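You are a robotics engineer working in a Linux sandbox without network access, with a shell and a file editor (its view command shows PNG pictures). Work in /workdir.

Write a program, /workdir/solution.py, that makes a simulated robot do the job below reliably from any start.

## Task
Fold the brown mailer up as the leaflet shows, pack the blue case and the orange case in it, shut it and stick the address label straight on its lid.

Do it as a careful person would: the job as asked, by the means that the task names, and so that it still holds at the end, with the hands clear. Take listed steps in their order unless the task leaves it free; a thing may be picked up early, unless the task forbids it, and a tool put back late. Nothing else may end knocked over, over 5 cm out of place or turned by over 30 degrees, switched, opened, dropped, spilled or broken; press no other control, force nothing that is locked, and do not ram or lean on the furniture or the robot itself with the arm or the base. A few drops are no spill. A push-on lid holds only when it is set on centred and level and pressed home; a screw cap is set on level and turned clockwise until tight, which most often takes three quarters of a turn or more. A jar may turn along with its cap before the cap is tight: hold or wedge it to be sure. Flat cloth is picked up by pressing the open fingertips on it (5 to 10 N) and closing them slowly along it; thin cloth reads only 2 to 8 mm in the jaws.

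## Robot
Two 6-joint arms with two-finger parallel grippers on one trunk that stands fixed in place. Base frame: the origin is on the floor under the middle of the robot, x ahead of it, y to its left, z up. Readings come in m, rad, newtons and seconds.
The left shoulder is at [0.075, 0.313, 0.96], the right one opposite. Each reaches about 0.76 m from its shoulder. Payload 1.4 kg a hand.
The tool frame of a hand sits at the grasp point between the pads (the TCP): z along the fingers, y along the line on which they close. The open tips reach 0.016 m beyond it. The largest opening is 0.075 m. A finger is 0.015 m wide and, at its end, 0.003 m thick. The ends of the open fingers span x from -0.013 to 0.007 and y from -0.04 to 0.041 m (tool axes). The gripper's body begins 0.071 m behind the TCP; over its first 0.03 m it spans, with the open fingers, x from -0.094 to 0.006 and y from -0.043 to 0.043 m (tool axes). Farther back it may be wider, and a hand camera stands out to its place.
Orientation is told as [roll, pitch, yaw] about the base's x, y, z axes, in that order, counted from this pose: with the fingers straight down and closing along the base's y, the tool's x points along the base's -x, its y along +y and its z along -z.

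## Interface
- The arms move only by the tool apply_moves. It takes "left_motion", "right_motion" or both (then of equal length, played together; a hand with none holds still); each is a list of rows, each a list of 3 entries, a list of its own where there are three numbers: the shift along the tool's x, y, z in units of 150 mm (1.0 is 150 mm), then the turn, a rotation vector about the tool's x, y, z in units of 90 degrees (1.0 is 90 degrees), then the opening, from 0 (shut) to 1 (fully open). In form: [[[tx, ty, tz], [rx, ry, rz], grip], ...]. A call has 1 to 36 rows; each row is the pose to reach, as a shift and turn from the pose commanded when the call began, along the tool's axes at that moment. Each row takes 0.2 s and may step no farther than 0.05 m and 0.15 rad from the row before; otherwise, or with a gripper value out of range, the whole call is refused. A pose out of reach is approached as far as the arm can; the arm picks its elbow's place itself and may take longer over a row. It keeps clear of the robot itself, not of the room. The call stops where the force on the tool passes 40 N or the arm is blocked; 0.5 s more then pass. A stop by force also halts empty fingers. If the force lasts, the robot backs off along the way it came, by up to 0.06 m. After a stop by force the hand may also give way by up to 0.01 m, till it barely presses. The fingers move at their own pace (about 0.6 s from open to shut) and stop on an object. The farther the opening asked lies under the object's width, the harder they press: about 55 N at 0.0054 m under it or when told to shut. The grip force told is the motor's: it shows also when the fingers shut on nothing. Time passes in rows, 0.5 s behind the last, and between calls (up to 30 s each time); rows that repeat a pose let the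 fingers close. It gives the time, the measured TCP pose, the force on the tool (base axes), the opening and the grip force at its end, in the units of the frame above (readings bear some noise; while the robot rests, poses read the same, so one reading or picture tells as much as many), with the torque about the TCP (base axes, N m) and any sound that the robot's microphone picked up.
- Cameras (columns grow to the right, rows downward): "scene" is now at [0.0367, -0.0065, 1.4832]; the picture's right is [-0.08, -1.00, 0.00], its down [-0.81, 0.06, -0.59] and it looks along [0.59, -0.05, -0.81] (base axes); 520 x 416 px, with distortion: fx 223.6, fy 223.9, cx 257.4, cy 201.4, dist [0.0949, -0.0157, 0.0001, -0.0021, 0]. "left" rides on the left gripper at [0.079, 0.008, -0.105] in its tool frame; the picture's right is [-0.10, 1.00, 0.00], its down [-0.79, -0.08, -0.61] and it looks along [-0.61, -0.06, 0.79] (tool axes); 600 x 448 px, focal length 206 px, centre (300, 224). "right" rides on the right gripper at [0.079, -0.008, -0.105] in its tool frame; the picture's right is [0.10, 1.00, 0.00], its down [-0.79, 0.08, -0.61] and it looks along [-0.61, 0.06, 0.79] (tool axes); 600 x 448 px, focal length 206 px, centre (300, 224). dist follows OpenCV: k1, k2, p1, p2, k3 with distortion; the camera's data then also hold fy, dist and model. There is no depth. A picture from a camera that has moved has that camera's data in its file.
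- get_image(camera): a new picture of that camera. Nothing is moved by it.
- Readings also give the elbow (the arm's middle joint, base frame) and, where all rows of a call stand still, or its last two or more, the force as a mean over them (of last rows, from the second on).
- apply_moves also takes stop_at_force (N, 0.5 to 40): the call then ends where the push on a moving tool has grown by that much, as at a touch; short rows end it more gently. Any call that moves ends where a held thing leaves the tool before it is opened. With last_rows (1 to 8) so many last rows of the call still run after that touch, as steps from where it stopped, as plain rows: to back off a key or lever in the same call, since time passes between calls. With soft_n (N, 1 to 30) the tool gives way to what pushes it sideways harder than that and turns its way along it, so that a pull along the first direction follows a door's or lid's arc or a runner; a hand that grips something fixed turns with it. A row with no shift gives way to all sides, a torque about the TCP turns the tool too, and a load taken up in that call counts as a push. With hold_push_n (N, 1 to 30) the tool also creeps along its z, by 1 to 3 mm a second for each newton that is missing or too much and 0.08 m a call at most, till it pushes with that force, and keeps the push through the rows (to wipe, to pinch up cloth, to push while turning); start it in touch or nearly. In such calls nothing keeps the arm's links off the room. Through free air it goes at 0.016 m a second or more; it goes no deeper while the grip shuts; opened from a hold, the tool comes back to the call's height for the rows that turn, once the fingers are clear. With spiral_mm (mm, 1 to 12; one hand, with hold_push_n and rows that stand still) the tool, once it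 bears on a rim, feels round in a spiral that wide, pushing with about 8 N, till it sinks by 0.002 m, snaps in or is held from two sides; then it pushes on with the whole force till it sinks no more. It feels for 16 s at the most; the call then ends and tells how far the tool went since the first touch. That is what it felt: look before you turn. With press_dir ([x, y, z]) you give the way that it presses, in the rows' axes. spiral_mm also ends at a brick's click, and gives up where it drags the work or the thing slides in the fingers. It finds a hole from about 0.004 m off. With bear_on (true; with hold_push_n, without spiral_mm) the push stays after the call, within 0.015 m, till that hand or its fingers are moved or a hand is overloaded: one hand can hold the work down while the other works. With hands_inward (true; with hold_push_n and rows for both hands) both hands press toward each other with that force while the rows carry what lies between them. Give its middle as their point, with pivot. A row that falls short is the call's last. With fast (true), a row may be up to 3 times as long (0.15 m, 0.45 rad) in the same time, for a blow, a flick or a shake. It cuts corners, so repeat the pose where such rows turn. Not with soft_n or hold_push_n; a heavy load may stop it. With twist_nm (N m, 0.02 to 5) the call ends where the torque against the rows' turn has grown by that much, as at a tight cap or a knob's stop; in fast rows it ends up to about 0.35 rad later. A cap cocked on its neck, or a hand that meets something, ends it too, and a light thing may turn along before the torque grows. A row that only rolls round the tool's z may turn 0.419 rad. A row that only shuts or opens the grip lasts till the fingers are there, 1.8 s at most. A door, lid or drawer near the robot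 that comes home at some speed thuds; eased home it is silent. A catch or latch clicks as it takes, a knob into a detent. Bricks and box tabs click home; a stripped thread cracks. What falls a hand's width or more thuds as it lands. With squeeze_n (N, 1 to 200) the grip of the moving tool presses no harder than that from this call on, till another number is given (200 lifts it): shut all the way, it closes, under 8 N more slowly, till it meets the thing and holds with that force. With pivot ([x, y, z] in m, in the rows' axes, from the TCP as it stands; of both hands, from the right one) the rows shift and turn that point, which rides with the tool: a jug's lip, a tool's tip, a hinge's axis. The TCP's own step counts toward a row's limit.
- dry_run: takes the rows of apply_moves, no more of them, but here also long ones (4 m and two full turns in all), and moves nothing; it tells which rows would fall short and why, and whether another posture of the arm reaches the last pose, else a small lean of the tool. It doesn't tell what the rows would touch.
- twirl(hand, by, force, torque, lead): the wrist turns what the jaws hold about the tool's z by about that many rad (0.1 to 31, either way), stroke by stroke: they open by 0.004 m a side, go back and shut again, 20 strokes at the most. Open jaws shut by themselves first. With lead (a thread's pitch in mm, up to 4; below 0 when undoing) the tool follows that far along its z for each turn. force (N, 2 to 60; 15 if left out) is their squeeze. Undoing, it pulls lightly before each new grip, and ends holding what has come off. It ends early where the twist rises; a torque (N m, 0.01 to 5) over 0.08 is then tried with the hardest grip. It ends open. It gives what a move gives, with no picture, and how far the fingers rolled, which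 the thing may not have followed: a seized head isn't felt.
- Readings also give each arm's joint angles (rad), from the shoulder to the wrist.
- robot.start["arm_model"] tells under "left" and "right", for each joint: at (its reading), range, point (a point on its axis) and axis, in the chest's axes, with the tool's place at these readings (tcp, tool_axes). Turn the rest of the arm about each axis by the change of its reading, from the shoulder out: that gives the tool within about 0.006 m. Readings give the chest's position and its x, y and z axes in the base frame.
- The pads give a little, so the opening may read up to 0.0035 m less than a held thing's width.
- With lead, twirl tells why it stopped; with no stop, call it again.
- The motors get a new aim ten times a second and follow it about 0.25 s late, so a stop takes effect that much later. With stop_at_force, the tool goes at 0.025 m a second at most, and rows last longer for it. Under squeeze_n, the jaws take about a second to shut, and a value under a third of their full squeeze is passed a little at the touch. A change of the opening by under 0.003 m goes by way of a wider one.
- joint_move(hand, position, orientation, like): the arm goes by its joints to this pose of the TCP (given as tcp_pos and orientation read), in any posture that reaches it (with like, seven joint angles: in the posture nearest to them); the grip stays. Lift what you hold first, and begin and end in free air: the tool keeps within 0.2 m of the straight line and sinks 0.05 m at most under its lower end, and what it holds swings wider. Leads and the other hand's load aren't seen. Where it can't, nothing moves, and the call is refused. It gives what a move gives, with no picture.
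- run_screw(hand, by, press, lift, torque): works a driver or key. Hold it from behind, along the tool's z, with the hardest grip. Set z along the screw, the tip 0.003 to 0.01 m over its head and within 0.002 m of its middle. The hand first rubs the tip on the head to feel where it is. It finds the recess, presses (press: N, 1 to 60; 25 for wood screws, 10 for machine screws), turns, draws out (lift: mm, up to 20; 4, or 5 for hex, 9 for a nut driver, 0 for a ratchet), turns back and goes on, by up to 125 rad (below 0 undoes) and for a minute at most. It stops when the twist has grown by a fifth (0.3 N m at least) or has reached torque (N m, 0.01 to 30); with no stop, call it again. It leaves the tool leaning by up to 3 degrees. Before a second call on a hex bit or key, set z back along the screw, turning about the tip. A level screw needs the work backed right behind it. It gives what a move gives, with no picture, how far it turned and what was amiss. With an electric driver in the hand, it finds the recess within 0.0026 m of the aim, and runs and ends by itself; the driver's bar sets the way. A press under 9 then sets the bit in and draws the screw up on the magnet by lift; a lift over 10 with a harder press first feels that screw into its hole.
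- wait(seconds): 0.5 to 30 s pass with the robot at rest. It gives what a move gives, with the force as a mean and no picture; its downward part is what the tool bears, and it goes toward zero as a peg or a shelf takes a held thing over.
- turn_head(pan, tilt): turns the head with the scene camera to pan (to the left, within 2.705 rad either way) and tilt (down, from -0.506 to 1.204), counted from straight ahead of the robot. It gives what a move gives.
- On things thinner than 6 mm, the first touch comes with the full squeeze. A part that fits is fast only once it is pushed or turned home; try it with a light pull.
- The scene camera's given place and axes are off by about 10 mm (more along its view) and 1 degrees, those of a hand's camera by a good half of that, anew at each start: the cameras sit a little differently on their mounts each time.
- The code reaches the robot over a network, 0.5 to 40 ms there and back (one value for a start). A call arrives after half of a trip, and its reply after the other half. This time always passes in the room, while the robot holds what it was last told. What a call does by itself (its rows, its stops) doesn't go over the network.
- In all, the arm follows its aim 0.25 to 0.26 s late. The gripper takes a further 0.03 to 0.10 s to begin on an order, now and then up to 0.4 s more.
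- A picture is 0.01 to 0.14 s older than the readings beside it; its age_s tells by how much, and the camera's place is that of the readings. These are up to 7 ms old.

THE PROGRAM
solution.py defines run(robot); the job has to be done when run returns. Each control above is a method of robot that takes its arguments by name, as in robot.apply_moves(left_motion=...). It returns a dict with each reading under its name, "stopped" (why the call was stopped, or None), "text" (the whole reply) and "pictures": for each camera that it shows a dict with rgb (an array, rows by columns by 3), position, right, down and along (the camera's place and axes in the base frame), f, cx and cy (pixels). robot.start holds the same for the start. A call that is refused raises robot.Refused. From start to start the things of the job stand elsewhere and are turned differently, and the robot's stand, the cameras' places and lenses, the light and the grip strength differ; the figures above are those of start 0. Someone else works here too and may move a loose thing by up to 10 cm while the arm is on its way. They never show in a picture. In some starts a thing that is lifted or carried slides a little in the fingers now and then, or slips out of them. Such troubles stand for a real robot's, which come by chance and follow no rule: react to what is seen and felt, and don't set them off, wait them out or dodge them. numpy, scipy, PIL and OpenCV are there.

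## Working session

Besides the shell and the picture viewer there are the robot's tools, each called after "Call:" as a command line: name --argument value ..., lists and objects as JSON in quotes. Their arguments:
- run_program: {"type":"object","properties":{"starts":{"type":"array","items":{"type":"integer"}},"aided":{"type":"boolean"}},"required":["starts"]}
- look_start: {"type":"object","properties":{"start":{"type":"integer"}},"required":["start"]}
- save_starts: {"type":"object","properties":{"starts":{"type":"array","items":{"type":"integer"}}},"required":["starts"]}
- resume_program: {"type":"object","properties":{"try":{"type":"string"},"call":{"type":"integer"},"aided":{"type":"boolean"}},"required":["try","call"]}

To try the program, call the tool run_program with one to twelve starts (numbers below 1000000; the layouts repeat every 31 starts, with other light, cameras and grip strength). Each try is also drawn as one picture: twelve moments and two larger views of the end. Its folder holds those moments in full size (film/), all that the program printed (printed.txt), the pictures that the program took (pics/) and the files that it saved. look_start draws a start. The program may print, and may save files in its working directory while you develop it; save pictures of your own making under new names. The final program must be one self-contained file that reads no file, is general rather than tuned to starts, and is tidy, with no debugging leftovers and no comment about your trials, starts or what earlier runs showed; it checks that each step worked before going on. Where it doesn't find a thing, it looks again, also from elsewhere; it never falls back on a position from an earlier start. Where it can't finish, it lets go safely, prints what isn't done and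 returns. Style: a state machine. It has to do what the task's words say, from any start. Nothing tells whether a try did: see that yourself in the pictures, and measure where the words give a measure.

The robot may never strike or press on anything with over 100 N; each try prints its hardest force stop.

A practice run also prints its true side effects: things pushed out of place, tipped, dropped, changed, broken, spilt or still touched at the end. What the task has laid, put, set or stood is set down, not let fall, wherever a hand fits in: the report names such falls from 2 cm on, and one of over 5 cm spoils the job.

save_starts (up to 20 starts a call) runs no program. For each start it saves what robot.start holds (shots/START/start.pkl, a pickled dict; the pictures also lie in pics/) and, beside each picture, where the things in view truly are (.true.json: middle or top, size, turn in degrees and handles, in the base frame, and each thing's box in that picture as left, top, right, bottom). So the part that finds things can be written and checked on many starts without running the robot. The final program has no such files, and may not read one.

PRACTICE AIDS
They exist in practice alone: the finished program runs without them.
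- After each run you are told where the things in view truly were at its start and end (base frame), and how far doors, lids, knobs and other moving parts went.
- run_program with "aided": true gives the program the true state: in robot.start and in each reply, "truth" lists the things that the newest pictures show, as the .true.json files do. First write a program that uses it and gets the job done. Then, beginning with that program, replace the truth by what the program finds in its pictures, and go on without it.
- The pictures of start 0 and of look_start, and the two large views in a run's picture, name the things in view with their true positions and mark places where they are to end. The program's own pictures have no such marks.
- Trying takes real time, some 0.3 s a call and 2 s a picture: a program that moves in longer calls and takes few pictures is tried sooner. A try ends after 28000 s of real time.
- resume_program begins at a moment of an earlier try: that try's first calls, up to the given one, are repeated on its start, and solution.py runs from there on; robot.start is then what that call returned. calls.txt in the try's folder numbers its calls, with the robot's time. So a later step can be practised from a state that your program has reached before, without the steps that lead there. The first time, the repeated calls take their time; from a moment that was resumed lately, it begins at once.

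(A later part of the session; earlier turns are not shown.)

```bash
cd /workdir; sed -n 291,560p dev/x.py
```

```text
    m=b.m; A=(-22,0,35,70,105,135,top); ms=[m] if wall=='front' else [m,m.folded({'back':92*DEG})]
    E=[ear_tip(M,h,wall,a) for M in ms for a in A]; n=E[0][3]
    R=pick(b,h,[e[0] for e in E],[e[2].folded({n:max(e[2].folds[n],0)}) for e in E],(n,),[(B*2e-5,R) for B,R in leanings((20,30,40,50,60),20,20)],tag=n)
    W=lambda a,T:at_tip(ear_tip(m,h,wall,a)[0],R,0,push=ear_tip(m,h,wall,a)[1][:,2]*T)
    b.go(h,W(-30,0)); b.mv(h,W(-5,0),W(12,T),W(30,T),step=0.012); b.rep('ear 30',h)
    A=(60,90,120,140,top,top); stroke(b,h,[W(a,T) for a in A],[ear_tip(m,h,wall,a)[1] for a in A],limit=2,tag='ear')
    b.take(b.robot.wait(seconds=3)); b.pic('scene'); b.rep('held',h)
    b.mv(h,W(130,T*.4),W(100,0),W(70,0),W(70,0).but(-R[:,2]*.03),step=0.015); b.pic('scene'); b.rep('released',h); b.see(); b.m=b.m.folded({n:b.m.folds[n] or 88*DEG})
def side_state(m,h,a,bc):
    return m.folded({h+' outer':a*DEG,h+' top':bc*DEG/2,h+' inner':bc*DEG/2})
def side_way(m,h,a,bc,B,r=38,gam=28,g=0,T=0,N=0,y=-8,off=0,extra=(0,0),dz=0):
    """inner finger's end on the inner wall, r from its crease; the hand leans B outward and gam to the front"""
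    s=-SIDE[h]; p,Q=on_panel(side_state(m,h,a,bc),h+' inner',s*(145+r),y,-off)
    R=rot_z(m.yaw)@rot_y(s*B*DEG)@rot_x(gam*DEG)@aim([0,0,-1],[0,-1,0]); f=-np.sign(R[:,1]@rot_z(m.yaw)@rot_y(s*B*DEG)@[s,0,0])
    w=at_tip(p+EZ*dz/1000,R,g,f,push=Q@[-s*N,0,T]+m.way(s*extra[0],0,extra[1])); w.f=f; return w
def raise_side(b,h,F=14,gam=25):
    m=b.m; o=OTHER[h]; s=-SIDE[h]; hold=b[o].goal.but(push=[0,0,0]); W=lambda *a,**k:side_way(m,h,*a,gam=gam,**k); f=W(92,90,0).f
    b.go(h,W(0,0,62,r=75,dz=20,y=-25)); b.mv(o,hold,hold.but([0,0,.04]),ramp=5); b.mv(h,W(0,0,62,r=38,dz=12,y=-25),step=0.015); b.rep('under',h,f)
    b.move({h:[W(20,0,62,off=6,T=1,y=-20),W(25,0,60,off=6,T=1.3),W(30,0,56,off=6,T=1.3)],o:[hold.but([0,0,.02]),hold,hold.but(push=[0,0,-F])]},step=0.012,ramp=5); b.rep('down',h,f)
    b.mv(h,W(50,0,42,off=6,T=1.3),W(70,0,25,off=6,T=1.3),W(90,5,10,off=6,T=1.5),step=0.012,rest=3); b.rep('side up',h,f)
    b.mv(h,W(60,0,30,off=6),W(35,0,50,off=6),W(35,0,50,off=6,r=80),step=0.015); b.pic('scene'); b.rep('released',h,f); b.see()
def roll_side(b,h,gam=25,entry=True):
    m=b.m; s=-SIDE[h]; W=lambda *a,**k:side_way(m,h,*a,gam=gam,**k); f=W(92,90,0).f
    if entry: b.go(h,W(35,0,50,off=6,r=80)); b.mv(h,W(35,0,50,off=6))
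    b.mv(h,W(50,0,42,off=6,T=1.),W(70,0,25,off=6,T=1.3),W(90,5,10,off=6,T=1.5),W(92,30,5,off=4,T=2,r=36),step=0.012); b.rep('side up',h,f)
    for bc,r,out,e in ((60,34,30,(-2,-2)),(80,34,18,(-1.5,-3)),(95,34,16,(-1.5,-3.5)),(112,34,12,(-1.5,-4)),(128,35,2,(-1,-4)),(150,39,2,(0,-2)),(162,44,2,(0,-1))):
        w=W(92,bc,0,r=r); x=abs(m.own(w.p+w.R[:,2]*TIP)[0]); g=(85+out-x)/75 if bc>60 else .6
        b.mv(h,W(92,bc,0,r=r,g=g,extra=e),step=0.012); b.rep('side %d'%bc,h,f)
    w=W(92,180,0,r=43,g=.14); b.mv(h,w.but(grip=0),rest=5,squeeze_n=20); b.rep('shut',h,f)
    b.mv(h,w.but(grip=0),rest=2,squeeze_n=6); b.mv(h,w.but(grip=0,push=[0,0,-15]),rest=2); b.rep('dragged',h,f)
def side_hold(m,h,gam=25,y=0,g=0,F=0):
    s=-SIDE[h]; return at_tip(m.at(s*80,y,14),rot_z(m.yaw)@rot_x(gam*DEG)@aim([0,0,-1],[0,-1,0]),g,push=[0,0,-F])
def nudge(b,h):
    m=b.m; s=-SIDE[h]; n=h+' wing'; E=[(on_panel(m.folded({'back':a*DEG}),n,s*88,140,-6),m.folded({'back':max(a*DEG,m.folds['back'])})) for a in (m.folds['back']/DEG-10,m.folds['back']/DEG,80,92)]
    R=pick(b,h,[e[0][0] for e in E],[e[1] for e in E],(n,),[(B*2e-5,R) for B,R in leanings((20,30,40,50,60),20,20)],tag=n)
    W=[at_tip(e[0][0],R,0,push=e[0][1][:,2]*T) for e,T in zip(E,(0,.2,.4,.5))]
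    b.go(h,W[0]); b.mv(h,*W[1:],step=0.015,rest=2); b.rep('nudged',h); b.mv(h,W[2].but(push=[0,0,0]),W[1].but(push=[0,0,0]),W[1].but(m.way(s*.05,0,0),push=[0,0,0]),step=0.015); b.pic('scene'); b.rep('left it',h); b.see()
def boxed(m,**k):
    f={'front':82,'back':83}
    for h in HANDS: f|={h+' outer':90,h+' top':82,h+' inner':98,h+' front ear':89,h+' back ear':89}
    return m.folded({n:a*DEG for n,a in (f|{n.replace('_',' '):a for n,a in k.items()}).items()})
def ridge(b,h,y=-5,F=15,states=None):
    m=b.m; s=-SIDE[h]; p=m.at(s*80.5,y,59); st=states or [m]
    R=pick(b,h,[p]*len(st)+[p+EZ*.04],st+st[:1],[h+n for n in(' top',' outer',' inner',' front ear',' back ear')],[(B*2e-5,R) for B,R in leanings((0,20,30,40),20,20)],tag='ridge')
    w=at_tip(p,R,0); b.go(h,w.but([0,0,.03])); b.mv(h,w.but([0,0,.006]),w.but(push=[0,0,-2]),w.but(push=[0,0,-F]),step=0.008,ramp=3,rest=1); b.rep('ridge',h)
def take_side(b,h):
    m=b.m; w=side_hold(m,h,g=.45); b.go(h,w.but(-w.R[:,2]*.075)); b.mv(h,w,step=0.02); b.mv(h,w.but(grip=0),rest=1,squeeze_n=50); b.mv(h,w.but(grip=0,push=[0,0,-12]),ramp=5); b.rep('holds',h)
def drop_side(b,h):
    w=b[h].goal.but(push=[0,0,0]); b.mv(h,w,ramp=5); b.mv(h,w.but(grip=.45),rest=1,squeeze_n=200); b.mv(h,w.but(-w.R[:,2]*.08,grip=.45))
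def pack(b,name,x):
    h='left'; c=b.blocks[name]; m=b.m; sp=b.space(h,but=[name]); best=None; T=rot_x(25*DEG)@aim([0,0,-1],[0,-1,0])
    A=max((at_tip(np.array([*c.top[:2],TABLE+0.008]),rot_z(c.yaw+k*np.pi)@T,.9) for k in(0,1)),key=lambda w:min(sp.gap(w.but([0,0,z]),['table']) for z in(0,0.05)))
    b.go(h,A.but([0,0,.05])); b.mv(h,A,step=0.015,check=False); b.mv(h,A.but(grip=0),rest=2,squeeze_n=25,check=False); b.rep('case',h); del b.blocks[name]
    Z=at_tip(m.at(x,3,11),rot_z(m.yaw)@T,0); b.mv(h,A.but([0,0,.09],0)); b.go(h,Z.but(m.way(0,-.006,.075))); b.mv(h,Z.but([0,0,.01]),Z.but(push=[0,0,-1.5]),step=0.012,rest=1); b.rep('in',h); b.pic(h)
    b.mv(h,Z.but(grip=.69),rest=1,squeeze_n=200); b.mv(h,Z.but(m.way(0,-.01,.08),grip=.69),step=0.02); b.pic('scene'); b.rep('out',h); b.see()
def wing_tip(m,h,phi,r=32,off=4.5):
    s=-SIDE[h]; n=h+' wing'; M=m.folded({n:phi*DEG}); p,Q=on_panel(M,n,s*(72+r),160,-off); return p,Q,M,n
def fold_wing(b,h,top=160,T=1.8):
    m=b.m; A=(-25,0,35,70,105,135,top); E=[wing_tip(m,h,a) for a in A]; n=E[0][3]
    R=pick(b,h,[e[0] for e in E],[m]+[e[2] for e in E[1:]],(n,),[(B*2e-5,R) for B,R in leanings((30,45,60,75),20,20)],tag=n)
    W=lambda a,T:at_tip(wing_tip(m,h,a)[0],R,0,push=wing_tip(m,h,a)[1][:,2]*T)
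    b.go(h,W(-35,0)); b.mv(h,W(-5,0),W(12,T),W(30,T),step=0.012); b.rep('wing 30',h)
    A=(60,90,120,140,top,top); stroke(b,h,[W(a,T) for a in A],[wing_tip(m,h,a)[1] for a in A],limit=2,tag='wing')
    b.take(b.robot.wait(seconds=3)); b.pic('scene'); b.rep('held',h)
    b.mv(h,W(130,T*.4),W(100,0),W(70,0),W(70,0).but(-R[:,2]*.03),step=0.015); b.pic('scene'); b.rep('released',h); b.m=m.folded({n:85*DEG})
def flap_pose(m,phi,beta,r,g,gam=30,x=-25,T=0,back=0,z=1.5):
    p,Q=on_panel(m.folded({'flap':phi*DEG}),'flap',x,200.2+r,z); R=rot_z(m.yaw)@rot_x(beta*DEG)@rot_y(-gam*DEG)@aim([0,0,-1],[-1,0,0])
    f=np.sign(R[:,1]@rot_z(m.yaw)@rot_x(beta*DEG)@EY); w=at_tip(p,R,g,f if z<=0 else 0,push=Q[:,2]*T+m.way(0,back,0)); w.f=f; return w
def fold_flap(b,h='left'):
    m=b.m; W=lambda *a,**k:flap_pose(m,*a,**k); f=W(0,0,0,0).f; w=W(20,28,16,.9)
    b.go(h,w.but(-w.R[:,2]*.06)); b.mv(h,w,step=0.015); b.pic('scene'); b.rep('astride',h); b.mv(h,W(35,28,14,0,back=1),rest=2); b.rep('pinched',h)
    for phi in (60,85): b.mv(h,W(phi,phi-7,14,0,back=2),step=0.012); b.rep('flap %d'%phi,h)
    b.mv(h,W(85,76,18,.25,z=0,T=2,back=1.5),W(90,66,34,.55,z=-1,T=3,back=1),step=0.01); b.rep('pusher',h,f); b.pic('scene')
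    for phi in (110,130,150,162): b.mv(h,W(phi,58,37,.55,z=-1,T=3.5),step=0.012); b.rep('flap %d'%phi,h,f)
    b.take(b.robot.wait(seconds=3)); b.pic('scene'); b.rep('held',h,f)
    b.mv(h,W(120,58,37,.55,z=-1,T=1),W(90,58,40,.55,z=-3),W(80,58,75,.55,z=-3),step=0.015); b.pic('scene'); b.rep('released',h,f); b.m=m.folded({'flap':90*DEG})
def lid_tip(m,a,r=78,x=10,off=4): M=m.folded({'lid':a*DEG}); return *on_panel(M,'lid',x,104.7+r,-off),M
def shut_lid(b,h='left'):
    m=b.m; A=(-12,0,30,60,97); E=[lid_tip(m,a) for a in A]
    R=pick(b,h,[e[0] for e in E],[m]+[e[2] for e in E[1:]],('lid','flap'),[(B*2e-5,R) for B,R in leanings((0,15,30,45,60),20,20)],tag='lid')
    W=lambda a,T,D=0:at_tip(lid_tip(m,a)[0],R,0,push=lid_tip(m,a)[1][:,2]*T-D*EZ)
    b.go(h,W(-15,0)); b.mv(h,W(0,.5),W(15,2),step=0.012)
    for a in (30,45,60,70,80,90,97): b.mv(h,W(a,2.5),step=0.012); b.rep('lid %d'%a,h); (a in(45,70,97)) and b.pic('scene')
    b.mv(h,W(97,8),rest=3); b.rep('pressed',h); b.keep('pressed'); b.mv(h,W(97,0),W(97,0).but([0,0,.07]),step=0.012); b.pic('scene'); b.rep('free',h)
def pull_case(b,name,x,y,yaw,F=6):
    h='left'; c=b.blocks[name]; d=c.top[:2]-shoulder(h)[:2]; a=c.yaw if np.cos(c.yaw-np.arctan2(d[1],d[0]))>0 else c.yaw+np.pi
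    z=np.array([x,y,c.top[2]]); turn=wrap(yaw*DEG-a,np.pi)
    W=lambda k,up=0,F=0,mu=0:at_tip(c.top+(z-c.top)*k+EZ*up,rot_z(a+turn*k)@DOWN@rot_y(-25*DEG),.55,push=mu*F*unit(z-c.top)-F*EZ)
    b.go(h,W(0,.04)); b.mv(h,W(0,.006),W(0,0,F),step=0.01,check=False); b.rep('on case',h); b.mv(h,*[W(k,0,F,.45) for k in np.linspace(0,1,6)],step=0.015,rest=1,check=False); b.mv(h,W(1,0,F),W(1),W(1,.05),check=False)
    b.park(h); b.pic('scene'); t=[t for t in b.L[-1]['truth'] if t['name']==name]; log('pulled',t)
    b.blocks[name]=Block(z,c.size,yaw*DEG) if FAKE else Block([*t[0]['centre'][:2],.757],c.size,t[0]['yaw']*DEG)
def fold_wing(b,h,top=158,T=1.8,r=36,up=1.5):
    m=b.m; L=lambda a:m.folded({'lid':-np.interp(a,[0,35,75,110],[0,7,7,4])*DEG}); tip=lambda a:wing_tip(L(a),h,a,r); s=-SIDE[h]
    A=(-25,0,35,70,105,135,top); E=[tip(a) for a in A]; n=E[0][3]
    R=pick(b,h,[e[0] for e in E],[m]+[e[2] for e in E[1:]],(n,),[(B*1e-4,R) for B,R in leanings((20,30,40,50),20,20)],tag=n)
    W=lambda a,T,N=0,U=0:at_tip(tip(a)[0],R,0,push=tip(a)[1]@[-s*N,U,T])
    b.go(h,W(-35,0)); b.mv(h,W(-5,0),W(12,T*.7),step=0.012)
    for a in (30,45,60,75): b.mv(h,W(a,T*.8,T*.6,up*.6),step=0.012); b.rep('wing %d'%a,h)
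    A=(95,120,140,top,top); stroke(b,h,[W(a,T) for a in A],[tip(a)[1] for a in A],limit=2,tag='wing',every=4)
    b.take(b.robot.wait(seconds=3))
    b.mv(h,W(130,T*.4),W(100,0),W(70,0),W(70,0).but(-R[:,2]*.03),step=0.015); b.pic('scene'); b.rep('released',h); b.m=m.folded({n:85*DEG})
def flap_pose(m,h,phi,beta,r,g,gam=30,x=25,z=1.5,push=(0,0,0)):
    s=-SIDE[h]; p,Q=on_panel(m.folded({'flap':phi*DEG}),'flap',s*x,200.2+r,z); R=rot_z(m.yaw)@rot_x(beta*DEG)@rot_y(s*gam*DEG)@aim([0,0,-1],[s,0,0])
    return at_tip(p,R,g,push=m.way(*push))
def hold_flap(b,h,lid=-12):
    m=b.m; w=flap_pose(m,h,max(10,m.folds['flap']/DEG),25,14,.8)
    b.go(h,w.but(-w.R[:,2]*.06)); b.mv(h,w,step=0.015); b.m=m=m.folded({'lid':lid*DEG,'flap':39*DEG})
    b.mv(h,flap_pose(m,h,39,20,12,0),rest=2,squeeze_n=40); b.mv(h,flap_pose(m,h,39,20,12,0,push=(0,1,-3))); b.rep('has flap',h)
def drop_flap(b,h):
    w=b[h].goal.but(push=[0,0,0]); b.mv(h,w,ramp=5); b.mv(h,w.but(grip=.8),rest=1,squeeze_n=200); b.mv(h,w.but(-w.R[:,2]*.07,grip=.8)); b.m=b.m.folded({'lid':0,'flap':0})
def fold_wing(b,h,top=158,T=1.8,r=32):
    m=b.m; tip=lambda a:wing_tip(m,h,a,r); s=-SIDE[h]
    A=(-35,0,35,70,105,135,top); E=[tip(a) for a in A]; n=E[0][3]
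    R=pick(b,h,[e[0] for e in E],[m]+[e[2] for e in E[1:]],(n,),[(B*2e-5,R) for B,R in leanings((30,45,60,75),20,20)],tag=n,free=1)
    W=lambda a,T:at_tip(tip(a)[0],R,0,push=tip(a)[1]@[0,0,T])
    b.go(h,W(-35,0)); b.mv(h,W(-5,0),W(12,T*.7),step=0.012)
    for a in (30,60): b.mv(h,W(a,T),step=0.012); b.rep('wing %d'%a,h)
    A=(90,120,140,top,top); stroke(b,h,[W(a,T) for a in A],[tip(a)[1] for a in A],limit=2,tag='wing',every=4)
    b.take(b.robot.wait(seconds=3))
    b.mv(h,W(130,T*.4),W(100,0),W(70,0),W(70,0).but(-R[:,2]*.03),step=0.015); b.pic('scene'); b.rep('released',h); b.m=m.folded({n:85*DEG})
def bend_flap(b,h):
    m=b.m
    for phi in (70,95,112): b.mv(h,flap_pose(m,h,phi,phi-19,12,0,push=(0,1,-1)),step=0.015); b.rep('flap %d'%phi,h)
    b.take(b.robot.wait(seconds=2)); b.mv(h,flap_pose(m,h,65,46,12,0),step=0.02); drop_flap(b,h); b.m=b.m.folded({'flap':60*DEG}); b.pic('scene'); b.rep('bent',h)
def ridge2(b,h,F=18,B=30,y=-5):
    m=b.m; s=-SIDE[h]; R=rot_z(m.yaw)@rot_y(s*B*DEG)@aim([0,0,-1],[s,0,0])
    w=at_tip(m.at(s*78.5,y,61),R,.7); b.go(h,w.but(-R[:,2]*.04)); b.mv(h,w.but([0,0,.006]),w.but(push=[0,0,-2]),w.but(push=[0,0,-F]),step=0.008,ramp=3,rest=1); b.rep('ridge',h)
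def tuck_way(m,h,back,lid,flap,beta,g,T=0,r=32,x=12,gam=40,off=2,on='flap',D=0):
    s=-SIDE[h]; M=m.folded({'back':back*DEG,'lid':lid*DEG,'flap':flap*DEG}); p,Q=on_panel(M,on,s*x,200.2+(r if on=='flap' else -r),-off)
    R=rot_z(m.yaw)@rot_x(beta*DEG)@rot_y(s*gam*DEG)@aim([0,0,-1],[s,0,0]); f=-np.sign(R[:,1]@m.way(0,1,0))*(1 if on=='flap' else -1)
    w=at_tip(p,R,g,f,push=Q[:,2]*T-D*EZ); w.f=f; return w
def tuck(b,h):
    m=b.m; W=lambda *a,**k:tuck_way(m,h,*a,**k); f0=m.folds['flap']/DEG; w=W(83,3,f0,12,.6,off=25); f=w.f
    b.go(h,w); b.mv(h,W(83,3,f0,12,.6,off=4),step=0.01)
    for st,be,T in (((84,12,f0+14),12,1),((86,25,76),12,2),((88,40,92),15,2.8),((89,52,102),20,3.2),((89,62,105),25,3.3),((89,70,102),25,3.2)):
        b.mv(h,W(*st,be,.6,T),step=0.012); b.rep('tuck %s'%(st,),h,f); (st[1] in(40,62,70)) and b.pic('scene')
    b.keep('tucked')
    b.mv(h,W(89,75,98,25,.6,1.5,on='lid',r=35),W(89,78,98,25,1,2,on='lid',r=35),step=0.01); b.rep('lid',h,-f)
    for a,T in ((84,3),(90,4),(91,8)): b.mv(h,W(89,a,92,20,1,T,on='lid',r=35),step=0.01,rest=1); b.rep('lid %d'%a,h,-f)
    b.pic('scene'); b.keep('pressed'); w=b[h].goal.but(push=[0,0,0]); b.mv(h,w,w.but([0,0,.06]),step=0.01); b.pic('scene'); b.rep('free',h)
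def clear(b,h,w,M,but=(),tag='',other=None):
    g={k:v for k,v in Space(b[h],b.blocks,M,other or now(b,OTHER[h])).gaps(w).items() if k not in but and v<0.006}
    if g: log('   CHECK',tag,h,' '.join('%s %.0f'%(k,v*1000) for k,v in g.items()))
def ridge2(b,h,F=16,B=50,y=-12,g=.6,states=()):
    m=b.m; s=-SIDE[h]; R=rot_z(m.yaw)@rot_y(s*B*DEG)@aim([0,0,-1],[s,0,0])
    w=at_tip(m.at(s*81,y,64),R,g)
    for M in (m,*states): clear(b,h,w,M,[h+n for n in(' top',' outer',' inner',' front ear',' back ear')],'ridge %.0f'%(M.folds['lid']/DEG))
    b.go(h,w.but(-R[:,2]*.04)); b.mv(h,w.but([0,0,.006]),w.but(push=[0,0,-2]),w.but(push=[0,0,-F]),step=0.008,ramp=3,rest=1); b.rep('ridge',h)
def tuck(b,h):
    m=b.m; W=lambda *a,r=28,**k:tuck_way(m,h,*a,r=r,**k); f0=m.folds['flap']/DEG; w=W(83,3,f0,12,.6,off=25); f=w.f
    b.go(h,w); b.mv(h,W(83,3,f0,12,.6,off=4),step=0.01)
    for st,be,T,D in (((86,10,f0+14),12,1,.5),((90,18,78),6,2,1),((90,30,92),-3,2.3,1.5),((90,45,98),-5,2.3,2.5),((90,55,102),3,2.5,3),((90,63,102),10,2.5,3),((90,71,100),17,2.2,3)):
        b.mv(h,W(*st,be,.6,T,D=D),step=0.012); b.rep('tuck %s'%(st,),h,f); (st[1] in(45,71)) and b.pic('scene')
    b.keep('tucked')
    b.mv(h,W(90,72,98,17,.6,3,on='lid',r=33),W(90,74,98,17,1,3,on='lid',r=33),step=0.01); b.rep('lid',h,-f)
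    for a,T in ((82,4),(90,5),(91,10)): b.mv(h,W(90,a,92,17,1,T,on='lid',r=33),step=0.01,rest=1); b.rep('lid %d'%a,h,-f)
    b.pic('scene'); b.keep('pressed'); w=b[h].goal.but(push=[0,0,0]); b.mv(h,w,w.but([0,0,.09]),step=0.01); b.pic('scene'); b.rep('free',h)
def backstop(b,h,states,x=0,z=20):
    m=b.m; p=m.at(x,58.5,z)
    R=pick(b,h,[p]*len(states)+[p+m.way(0,.02,.01)],states+states[:1],('back',),[(B*2e-5,R) for B,R in leanings((30,45,60,70),15,20)],tag='stop',free=0)
    w=at_tip(p,R,0); b.go(h,w.but(m.way(0,.02,.01))); b.mv(h,w,step=0.01); b.rep('stop',h); return w
def tuck(b,h):
    m=b.m; W=lambda *a,r=30,**k:tuck_way(m,h,*a,r=r,**k); f0=m.folds['flap']/DEG; w=W(83,3,f0,12,.6,off=25); f=w.f; o=OTHER[h]
    stop=backstop(b,o,[m])
    b.go(h,w); b.mv(h,W(83,3,f0,12,.6,off=4),step=0.01)
    for st,be,T,D in (((86,10,f0+14),12,1,.5),((90,18,78),6,2,1),((90,30,94),0,2.8,1),((90,42,102),-3,3.3,1.2),((90,53,106),3,3.5,1.2),((90,63,105),10,3.5,1.2),((90,71,102),17,3.2,1.5)):
        w=W(*st,be,.6,T,D=D); back=max(0,w.push@m.way(0,1,0)-.7); clear(b,h,w,None,tag='tuck')
        b.move({h:w,o:stop.but(push=m.way(0,-back,0))},step=0.012); b.rep('tuck %s'%(st,),h,f); (st[1] in(42,71)) and b.pic('scene')
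    b.keep('tucked')
    b.move({h:[W(90,72,98,17,.6,3,on='lid',r=33),W(90,74,98,17,1,3,on='lid',r=33)],o:stop},step=0.01); b.rep('lid',h,-f)
    for a,T in ((82,4),(90,5),(91,10)): b.mv(h,W(90,a,92,17,1,T,on='lid',r=33),step=0.01,rest=1); b.rep('lid %d'%a,h,-f)
    b.pic('scene'); b.keep('pressed'); w=b[h].goal.but(push=[0,0,0]); b.mv(h,w,w.but([0,0,.09]),step=0.01); b.pic('scene'); b.rep('free',h); b.mv(o,stop.but(m.way(0,.02,.02)))
def tow(b,h,x,y,yaw):
    m=b.m; s=-SIDE[h]; W=lambda M,g,up=0:at_tip(M.at(s*25,-53.5,30+up),rot_z(M.yaw)@rot_x(10*DEG)@rot_y(s*15*DEG)@aim([0,0,-1],[s,0,0]),g)
    clear(b,h,W(m,.45),m,tag='tow'); b.go(h,W(m,.45,60)); b.mv(h,W(m,.45),step=0.02); b.mv(h,W(m,0),rest=1,squeeze_n=30)
    Ms=[Mailer(m.x+(x-m.x)*k,m.y+(y-m.y)*k,m.yaw+wrap(yaw*DEG-m.yaw)*k,m.folds) for k in np.linspace(0,1,6)]
    b.mv(h,*[W(M,0) for M in Ms],step=0.015,rest=1); b.m=M=Ms[-1]; b.rep('towed',h); b.mv(h,W(M,.45),rest=1,squeeze_n=200); b.mv(h,W(M,.45,60)); b.park(h)
    if not FAKE: b.pic('scene'); T=true_mailer(b.L[-1]); b.m=Mailer(T.x,T.y,T.yaw,m.folds); log('at',T.x,T.y,T.yaw/DEG)
def hem(b,h,top=160):
    m=b.m; W=lambda *a,r=35,**k:tuck_way(m,h,*a,r=r,gam=35,**k); f0=m.folds['flap']/DEG; w=W(83,3,f0,8,1,off=25); f=w.f
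    b.go(h,w); b.mv(h,W(83,3,f0,8,1,off=4),step=0.01)
    for st,be,g,T,D in (((85,8,f0+16),8,1,.8,1),((88,12,80),5,1,1.5,1.5),((88,12,100),0,.8,2,1.5),((88,10,118),0,.55,1.5,1.5),((88,10,135),0,.36,0,1.5),((88,10,150),0,.25,0,1),((88,10,top),0,.16,0,0)):
        w=W(*st,be,g,T,D=D); clear(b,h,w,None,tag='hem'); b.mv(h,w,step=0.01); b.rep('hem %s'%(st,),h,f); (st[2] in(118,top)) and b.pic('scene')
    b.take(b.robot.wait(seconds=3)); b.rep('held',h); w=b[h].goal
    b.mv(h,w.but(m.way(0,-.012,.012),grip=.6),w.but(m.way(0,-.025,.035),grip=1),w.but(m.way(0,-.025,.075),grip=1),step=0.01); b.pic('scene'); b.rep('hemmed',h); b.see(); b.m=Mailer(b.m.x,b.m.y,b.m.yaw,m.folds|{k:b.m.folds[k] for k in('lid','flap')})
def vclose(b,h):
    m=b.m; W=lambda *a,r=32,**k:tuck_way(m,h,*a,r=r,gam=35,**k); w=W(85,8,92,0,.6,off=25); f=w.f
    b.go(h,w); b.mv(h,W(85,8,92,0,.6,off=4),step=0.01)
    for st,be,T,D in (((90,18,100),0,.5,.5),((90,30,104),-3,.8,1),((90,42,106),-3,1,1.5),((90,53,108),3,1,2),((90,63,108),10,1,2.5),((90,72,104),17,1,2.5)):
        w=W(*st,be,.6,T,D=D); clear(b,h,w,None,tag='v'); b.mv(h,w,step=0.012); b.rep('tuck %s'%(st,),h,f); (st[1] in(42,72)) and b.pic('scene')
    b.keep('tucked')
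    b.mv(h,W(90,73,98,17,.6,3,on='lid',r=33),W(90,75,98,17,1,3,on='lid',r=33),step=0.01); b.rep('lid',h,-f)
    for a,T in ((82,4),(90,5),(91,10)): b.mv(h,W(90,a,92,17,1,T,on='lid',r=33),step=0.01,rest=1); b.rep('lid %d'%a,h,-f)
    b.pic('scene'); b.keep('pressed'); w=b[h].goal.but(push=[0,0,0]); b.mv(h,w,w.but([0,0,.09]),step=0.01); b.pic('scene'); b.rep('free',h)
def vee(m,h,back,lid,flap,beta,r=30,D=0,H=0,gam=35,x=12,slack=0):
    """front fingertip on the flap, rear fingertip on the lid"""
    s=-SIDE[h]; M=m.folded({'back':back*DEG,'lid':lid*DEG,'flap':flap*DEG}); p=on_panel(M,'flap',s*x,200.2+r,0)[0]; c,Q=on_panel(M,'lid',s*x,200.2,0)
    R=rot_z(m.yaw)@rot_x(beta*DEG)@rot_y(s*gam*DEG)@aim([0,0,-1],[s,0,0]); u=R[:,1]*np.sign(R[:,1]@m.way(0,1,0)); f=-np.sign(R[:,1]@u)
    gap=((c-p)@Q[:,2])/(u@Q[:,2])+slack
    w=at_tip(p,R,gap/OPENING,f,push=m.way(0,-H,-D)); w.f=f; return w
def hem(b,h):
    m=b.m; W=lambda *a,r=35,**k:tuck_way(m,h,*a,r=r,gam=35,**k); f0=m.folds['flap']/DEG; w=W(83,3,f0,8,1,off=25); f=w.f
    b.go(h,w); b.mv(h,W(83,3,f0,8,1,off=4),step=0.01)
    for st,be,g,T,D in (((85,8,f0+16),8,1,.8,1),((88,12,80),5,1,1.5,1.5),((88,12,100),0,.8,2,1.5),((88,10,118),0,.55,1.5,1.5)):
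        w=W(*st,be,g,T,D=D); b.mv(h,w,step=0.01)
    for st,be,D,H in (((88,10,135),0,1.5,0),((88,10,148),0,2,0),((90,20,148),8,3.5,1.2),((90,32,145),16,3.5,1),((90,45,132),20,3,.5),((90,56,118),20,3,0),((90,65,108),20,3,0),((90,73,102),20,3,0)):
        w=vee(m,h,*st,be,D=D,H=H,r=30 if st[1]<60 else 26); clear(b,h,w,None,tag='hem'); b.mv(h,w,step=0.01); b.rep('vee %s'%(st,),h,f); (st[1] in(45,73)) and b.pic('scene')
    b.keep('tucked'); W=lambda *a,**k:tuck_way(m,h,*a,gam=35,on='lid',r=35,**k)
    b.mv(h,W(90,75,98,20,.6,3),W(90,76,98,20,1,3),step=0.01); b.rep('lid',h,-f)
    for a,T in ((82,4),(90,5),(91,10)): b.mv(h,W(90,a,92,20,1,T),step=0.01,rest=1); b.rep('lid %d'%a,h,-f)
    b.pic('scene'); b.keep('pressed'); w=b[h].goal.but(push=[0,0,0]); b.mv(h,w,w.but([0,0,.09]),step=0.01); b.pic('scene'); b.rep('free',h)
def hold_flap(b,h,lid=-1):
    m=b.m; w=flap_pose(m,h,max(10,m.folds['flap']/DEG),25,14,.8)
    b.go(h,w.but(-w.R[:,2]*.06)); b.mv(h,w,step=0.015); b.m=m=m.folded({'lid':lid*DEG,'flap':28*DEG})
    b.mv(h,flap_pose(m,h,28,20,12,0),rest=2,squeeze_n=40); b.mv(h,flap_pose(m,h,28,20,12,0,push=(0,0,-3))); b.rep('has flap',h)
def bend_flap(b,h):
    m=b.m.folded({'lid':8*DEG})
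    for phi in (55,70,82): b.mv(h,flap_pose(m,h,phi,phi+1,12,0,push=(0,1,-3)),step=0.015); b.rep('flap %d'%phi,h)
    b.mv(h,flap_pose(m.folded({'lid':4*DEG}),h,50,46,12,0),step=0.02); drop_flap(b,h); b.m=b.m.folded({'flap':50*DEG,'lid':4*DEG}); b.pic('scene'); b.rep('bent',h)
def relocate(b):
    b.pic('scene'); T=true_mailer(b.L[-1])
    if not FAKE: b.m=Mailer(T.x,T.y,T.yaw,b.m.folds)
def hem(b,h,top=140):
    m=b.m; W=lambda *a,r=35,**k:tuck_way(m,h,*a,r=r,gam=35,**k); f0=m.folds['flap']/DEG; w=W(83,3,f0,8,1,off=25); f=w.f
    b.go(h,w); b.mv(h,W(83,3,f0,8,1,off=4),step=0.01)
    for st,be,g,T,D in (((85,8,f0+16),8,1,.8,1),((88,12,80),5,1,1.5,1.5),((88,12,100),0,.8,2,1.5),((88,10,118),0,.55,1.5,1.5)):
        w=W(*st,be,g,T,D=D); b.mv(h,w,step=0.01)
    for st,be,D,H in (((88,10,135),0,1.5,0),((90,20,top),8,3.5,1.2),((90,32,top),16,3.5,1),((90,45,132),20,3,.5),((90,56,120),20,3,0),((90,65,110),20,3,0),((90,73,104),20,3,0)):
        w=vee(m,h,*st,be,D=D,H=H,r=30 if st[1]<60 else 26); clear(b,h,w,None,tag='hem'); b.mv(h,w,step=0.01); b.rep('vee %s'%(st,),h,f); (st[1] in(45,73)) and b.pic('scene')
    b.keep('tucked'); W=lambda *a,**k:tuck_way(m,h,*a,gam=35,on='lid',r=35,**k)
    b.mv(h,W(90,75,98,20,.6,3),W(90,76,98,20,1,3),step=0.01); b.rep('lid',h,-f)
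    for a,T in ((82,4),(90,5),(91,10)): b.mv(h,W(90,a,92,20,1,T),step=0.01,rest=1); b.rep('lid %d'%a,h,-f)
    b.pic('scene'); b.keep('pressed'); w=b[h].goal.but(push=[0,0,0]); b.mv(h,w,w.but([0,0,.09]),step=0.01); b.pic('scene'); b.rep('free',h)
def bend_flap(b,h):
    m=b.m
    for lid,beta,D in ((-8,35,5),(-18,55,5),(-22,72,5),(-24,85,5)):
        M=m.folded({'lid':lid*DEG,'back':81*DEG}); b.mv(h,flap_pose(M,h,beta+9-lid,beta,12,0,push=(0,.5,-D)),step=0.015); b.rep('flap %d'%beta,h)
    b.mv(h,flap_pose(m.folded({'lid':-3*DEG}),h,65,55,12,0),step=0.02); drop_flap(b,h); b.m=b.m.folded({'flap':62*DEG,'lid':0}); b.pic('scene'); b.rep('bent',h)
def hem(b,h,top=140):
    m=b.m; W=lambda *a,r=37,**k:tuck_way(m,h,*a,r=r,gam=35,**k); f0=m.folds['flap']/DEG; w=W(83,0,f0,5,1,off=25); f=w.f
    b.go(h,w); b.mv(h,W(83,0,f0,5,1,off=4),step=0.01)
    for st,be,g,T,D in (((83,5,f0+16),5,1,.3,1.5),((83,8,95),0,.9,1,2),((83,8,112),0,.65,1.3,2)):
        w=W(*st,be,g,T,D=D); b.mv(h,w,step=0.01); b.rep('hem %s'%(st,),h,f)
    for st,be,D,H in (((84,8,130),0,2,0),((85,10,top),0,2,0),((90,20,top),8,3,.5),((90,32,top),16,3,.5),((90,45,132),20,2.5,0),((90,56,120),20,2.5,0),((90,65,110),20,2.5,0),((90,73,104),20,2.5,0)):
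        w=vee(m,h,*st,be,D=D,H=H,r=32 if st[1]<60 else 26); clear(b,h,w,None,tag='hem'); b.mv(h,w,step=0.01); b.rep('vee %s'%(st,),h,f); (st[1] in(45,73)) and b.pic('scene')
    b.keep('tucked'); W=lambda *a,**k:tuck_way(m,h,*a,gam=35,on='lid',r=35,**k)
    b.mv(h,W(90,75,98,20,.6,3),W(90,76,98,20,1,3),step=0.01); b.rep('lid',h,-f)
    for a,T in ((82,4),(90,5),(91,10)): b.mv(h,W(90,a,92,20,1,T),step=0.01,rest=1); b.rep('lid %d'%a,h,-f)
    b.pic('scene'); b.keep('pressed'); w=b[h].goal.but(push=[0,0,0]); b.mv(h,w,w.but([0,0,.09]),step=0.01); b.pic('scene'); b.rep('free',h)
def lid_press(m,h,back,lid,x=45,r=75,gam=40,F=0,off=0,beta=0):
    s=-SIDE[h]; M=m.folded({'back':back*DEG,'lid':lid*DEG}); p,Q=on_panel(M,'lid',s*x,104.7+r,-off)
    return at_tip(p,rot_z(m.yaw)@rot_x(beta*DEG)@rot_y(s*gam*DEG)@aim([0,0,-1],[s,0,0]),0,push=Q[:,2]*F)
def view_way(h,eye,target,up=EZ):
    """tool pose that puts a hand camera at eye, with target in the free part of its picture"""
    d=unit(np.array(target)-eye); R=aim(d,up)@rot_y(15*DEG); return Way(np.array(eye)-R@[0.079,0,-0.105],R,1)
def say_label(b,tag):
    for t in b.L[-1]['truth']:
        if 'label' in t['name']: log('   ',tag,{k:v for k,v in t.items() if k not in('box',)})
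def view(b,h,target,az,el,dist,others=()):
    c=[]
    for da in (0,-15,15,-30,30):
      for de in (0,10,20):
        for dd in (0,.04,.08,.14):
          for roll in range(0,360,30):
            for off in (15,0,35):
              d=-np.array([np.cos((el+de)*DEG)*np.cos((az+da)*DEG),np.cos((el+de)*DEG)*np.sin((az+da)*DEG),np.sin((el+de)*DEG)])
              R=aim(d,EZ)@rot_z(roll*DEG)@rot_y(off*DEG); c.append((abs(da)*1e-4+de*2e-4+dd*.03+abs(off-15)*1e-4,[Way(target-d*(dist+dd)-R@[0.079,0,-0.105],R,1)]*max(1,len(others))))
    w=choose(b,h,c,[(b.m,o) for o in others or [now(b,OTHER[h])]],tag='view')[0]; b.go(h,w)
```

```bash
cd /workdir; cat /tmp/e3.py; echo ------; tail -45 old/exp_label.py; ls /tmp/*.py old old/src1
```

```text
def run(robot):
    b=X(robot,CAL[13]); b.restore('/workdir/runs/046_start13/under.pkl'); b.watch=('front','back'); m0=b.m
    m=b.m=Mailer(0.445,0.11,-58*DEG)
    R=toolq(m,-95,27,35,1); b.go('right',at_tip(m.at(50,-150,100),R,.9),m=m0)
    w=b['left'].goal; w1=turned(w,m0.middle,EZ*(m.yaw-m0.yaw),m.middle-m0.middle)
    w2=at_tip(m.at(-187,-20,100),rot(m.way(-22*DEG,0,0))@toolq(m,180,5,0,1),0,push=[0,0,.3])
    b.mv('left',w.but([0,0,.03]),w1.but([0,0,.04]),w2,step=0.02); b.pic('scene'); b.rep('lifted','left')
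    c,Q=plane(b) if not FAKE else (m.at(-4,3,50),rot_z(m.yaw-.08)@rot_y(.31)@rot_x(-.21))
    G=at_tip(c+Q@[.042,-.076,0],R,.9)
    b.mv('right',G.but(-R[:,2]*.055),G,step=0.015); b.pic('scene'); b.rep('around','right')
    b.mv('right',G.but(grip=.16),rest=1); b.pic('scene'); b.rep('loose','right')
    w=b['left'].goal; b.mv('left',w.but(grip=.6),rest=1); b.mv('right',G.but(grip=0),rest=2); b.mv('left',w.but(-w.R[:,2]*.04,grip=.6)); b.pic('scene'); b.rep('handed','right'); b.keep('handed')
    if not FAKE: c,Q=plane(b); g=Q.T@(b['right'].tip()-c)*1000; z=Q.T@b['right'].pose[1][:,2]; log('grasp',g,z*100)
    else: g=[42,-74]; z=[-.55,.8]
    m=b.m=Mailer(0.425,0.08,-66*DEG); gam=np.arctan2(-z[0],z[1])/DEG; log('gam',gam)
    P=lambda *a,**k:plate_pinch(b.m,*a,x=g[0],gam=gam,r=-49.4-g[1],**k); mv=lambda *w,**k:b.mv('right',*w,**k)
    mv(P(20,8,up=10),step=0.015); b.pic('scene'); b.rep('low','right')
    hold_at(b,'left',-25,80,[(m,P(20,8)),(m,P(82,2))],('back','lid')); b.m=m; b.rep('held','right')
    for th in (35,60,82):
        mv(P(th,3,push=2*np.array([np.sin(th*DEG),np.cos(th*DEG)])+th/20*np.array([np.cos(th*DEG),-np.sin(th*DEG)])),step=0.015); b.rep('plate %d'%th,'right')
    unhold(b,'left',0.02); b.m=m; b.go('left',PARK['left'],m=None); b.pic('scene'); b.rep('alone','right'); b.keep('plate')
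    mv(P(76,2,up=5)); ws=[]
    for k in np.linspace(0,1,7): b.m=about_crease(m,-66-84*k,to=m.at(0,49.4,0)[:2]*(1-k)+k*np.array([.41,.11])); ws.append(P(76+10*k,2,up=8))
    mv(*ws); b.pic('scene'); b.rep('spun','right')
    for th,f in((88,(0,-2)),(95,(1.5,-6)),(108,(1,-6)),(120,(0,-6)),(132,(-1,-5)),(143,(-1.5,-5)),(152,(-1.5,-5))):
        mv(P(th,0,push=f),step=0.012); b.rep('plate %d'%th,'right')
    b.take(robot.wait(seconds=6)); b.pic('scene'); b.rep('held','right'); b.keep('over')
    mv(P(120,0,push=(0,-3)),P(90,0,up=8)); b.rep('back','right'); m2=b.m; ws=[]
    for k in np.linspace(0,1,6): b.m=about_crease(m2,-150+72*k,to=m2.at(0,49.4,0)[:2]*(1-k**4)+k**4*np.array([.48,.06])); ws.append(P(84-36*k**.5,2,up=10))
    mv(*ws); mv(P(36,4,up=4),P(20,24,push=(0,-2)),P(0,52,push=(0,-3)),P(0,75,push=(0,-4)),P(0,92,push=(0,-5)),step=0.015); b.pic('scene'); b.rep('up','right'); b.keep('walls')
------
def hem(b,h,top=140):
    m=b.m; W=lambda *a,r=37,**k:tuck_way(m,h,*a,r=r,gam=35,**k); f0=m.folds['flap']/DEG; w=W(83,0,f0,5,1,off=25); f=w.f
    b.go(h,w); b.mv(h,W(83,0,f0,5,1,off=4),step=0.01)
    for st,be,g,T,D in (((83,5,f0+16),5,1,.3,1.5),((83,8,95),0,.9,1,2),((83,8,112),0,.65,1.3,2)):
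        w=W(*st,be,g,T,D=D); b.mv(h,w,step=0.01); b.rep('hem %s'%(st,),h,f)
    for st,be,D,H in (((84,8,130),0,2,0),((85,10,top),0,2,0),((90,20,top),8,3,.5),((90,32,top),16,3,.5),((90,45,132),20,2.5,0),((90,56,120),20,2.5,0),((90,65,110),20,2.5,0),((90,73,104),20,2.5,0)):
        w=vee(m,h,*st,be,D=D,H=H,r=32 if st[1]<60 else 26); clear(b,h,w,None,tag='hem'); b.mv(h,w,step=0.01); b.rep('vee %s'%(st,),h,f); (st[1] in(45,73)) and b.pic('scene')
    b.keep('tucked'); W=lambda *a,**k:tuck_way(m,h,*a,gam=35,on='lid',r=35,**k)
    b.mv(h,W(90,75,98,20,.6,3),W(90,76,98,20,1,3),step=0.01); b.rep('lid',h,-f)
    for a,T in ((82,4),(90,5),(91,10)): b.mv(h,W(90,a,92,20,1,T),step=0.01,rest=1); b.rep('lid %d'%a,h,-f)
    b.pic('scene'); b.keep('pressed'); w=b[h].goal.but(push=[0,0,0]); b.mv(h,w,w.but([0,0,.09]),step=0.01); b.pic('scene'); b.rep('free',h)
def lid_press(m,h,back,lid,x=45,r=75,gam=40,F=0,off=0,beta=0):
    s=-SIDE[h]; M=m.folded({'back':back*DEG,'lid':lid*DEG}); p,Q=on_panel(M,'lid',s*x,104.7+r,-off)
    return at_tip(p,rot_z(m.yaw)@rot_x(beta*DEG)@rot_y(s*gam*DEG)@aim([0,0,-1],[s,0,0]),0,push=Q[:,2]*F)
def view_way(h,eye,target,up=EZ):
    """tool pose that puts a hand camera at eye, with target in the free part of its picture"""
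    d=unit(np.array(target)-eye); R=aim(d,up)@rot_y(15*DEG); return Way(np.array(eye)-R@[0.079,0,-0.105],R,1)
def say_label(b,tag):
    for t in b.L[-1]['truth']:
        if 'label' in t['name']: log('   ',tag,{k:v for k,v in t.items() if k not in('box',)})
def view(b,h,target,az,el,dist,others=()):
    c=[]
    for da in (0,-15,15,-30,30):
      for de in (0,10,20):
        for dd in (0,.04,.08,.14):
          for roll in range(0,360,30):
            for off in (15,0,35):
              d=-np.array([np.cos((el+de)*DEG)*np.cos((az+da)*DEG),np.cos((el+de)*DEG)*np.sin((az+da)*DEG),np.sin((el+de)*DEG)])
              R=aim(d,EZ)@rot_z(roll*DEG)@rot_y(off*DEG); c.append((abs(da)*1e-4+de*2e-4+dd*.03+abs(off-15)*1e-4,[Way(target-d*(dist+dd)-R@[0.079,0,-0.105],R,1)]*max(1,len(others))))
    w=choose(b,h,c,[(b.m,o) for o in others or [now(b,OTHER[h])]],tag='view')[0]; b.go(h,w)
def run(robot):
    b=X(robot,CAL[13]); b.restore('/workdir/runs/076_start13/off.pkl'); b.watch=('front','back','lid','flap'); m=b.m=Mailer(.389,.078,-89*DEG,b.m.folds); h='right'
    b.park('left')
    def W(y,z,g,el=25,F=0,H=0): return at_tip(m.at(18,y,z),toolq(m,-90,el,0,1),g,push=m.way(0,H,-F))
    def snap(t,c=('scene',h)):
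        for k in c: b.pic(k)
        say_label(b,t); b.rep(t,h)
    b.mv(h,b[h].goal.but([0,0,.02]),check=False); b.go(h,W(-8,120,0,30)); snap('over')
    b.mv(h,W(-8,95,0,30),W(-9,87,0,30),step=0.006); snap('touch')
    b.mv(h,W(-13,76,0,27),W(-14,67,0,25),W(-14,62,0,25,1),step=0.004,rest=1); snap('laid'); b.keep('laid')
    P=lambda x,y,z,F=0:at_tip(m.at(x,y,z),m.aim(lean(30,160),[-1,0,0]),0,push=[0,0,-F])
    b.go('left',P(18,30,85)); b.mv('left',P(18,30,64),P(18,30,58,2),P(18,30,58,6),step=0.006,rest=1); snap('held'); b.rep('held','left')
    b.mv(h,W(-14,62,.16,25,0).but([0,0,.005]),rest=1,squeeze_n=200); snap('open')
    b.mv(h,W(-35,63,.16,25,0).but([0,0,.005]),W(-60,80,.16),step=0.004); snap('out'); b.park(h)
    b.mv('left',P(18,5,58,6),P(18,-24,58,6),step=0.006); b.mv('left',P(18,-24,58),P(18,-24,110),step=0.01); snap('wiped',('scene','left')); b.keep('wiped'); b.park(); snap('end',('scene',))
/tmp/a.py
/tmp/c.py
/tmp/dbg.py
/tmp/e.py
/tmp/e2.py
/tmp/e3.py
/tmp/e4.py
/tmp/e5.py
/tmp/e6.py
/tmp/exp.py
/tmp/fake_dbg.py
/tmp/o.py
/tmp/s.py
/tmp/s1.py
/tmp/s2.py
/tmp/s3.py
/tmp/s4.py
/tmp/s5.py
/tmp/sol_dbg.py
/tmp/t.py
/tmp/u.py

old:
exp_label.py
src1

old/src1:
a_geom.py
b_rig.py
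c_model.py
d_plan.py
```

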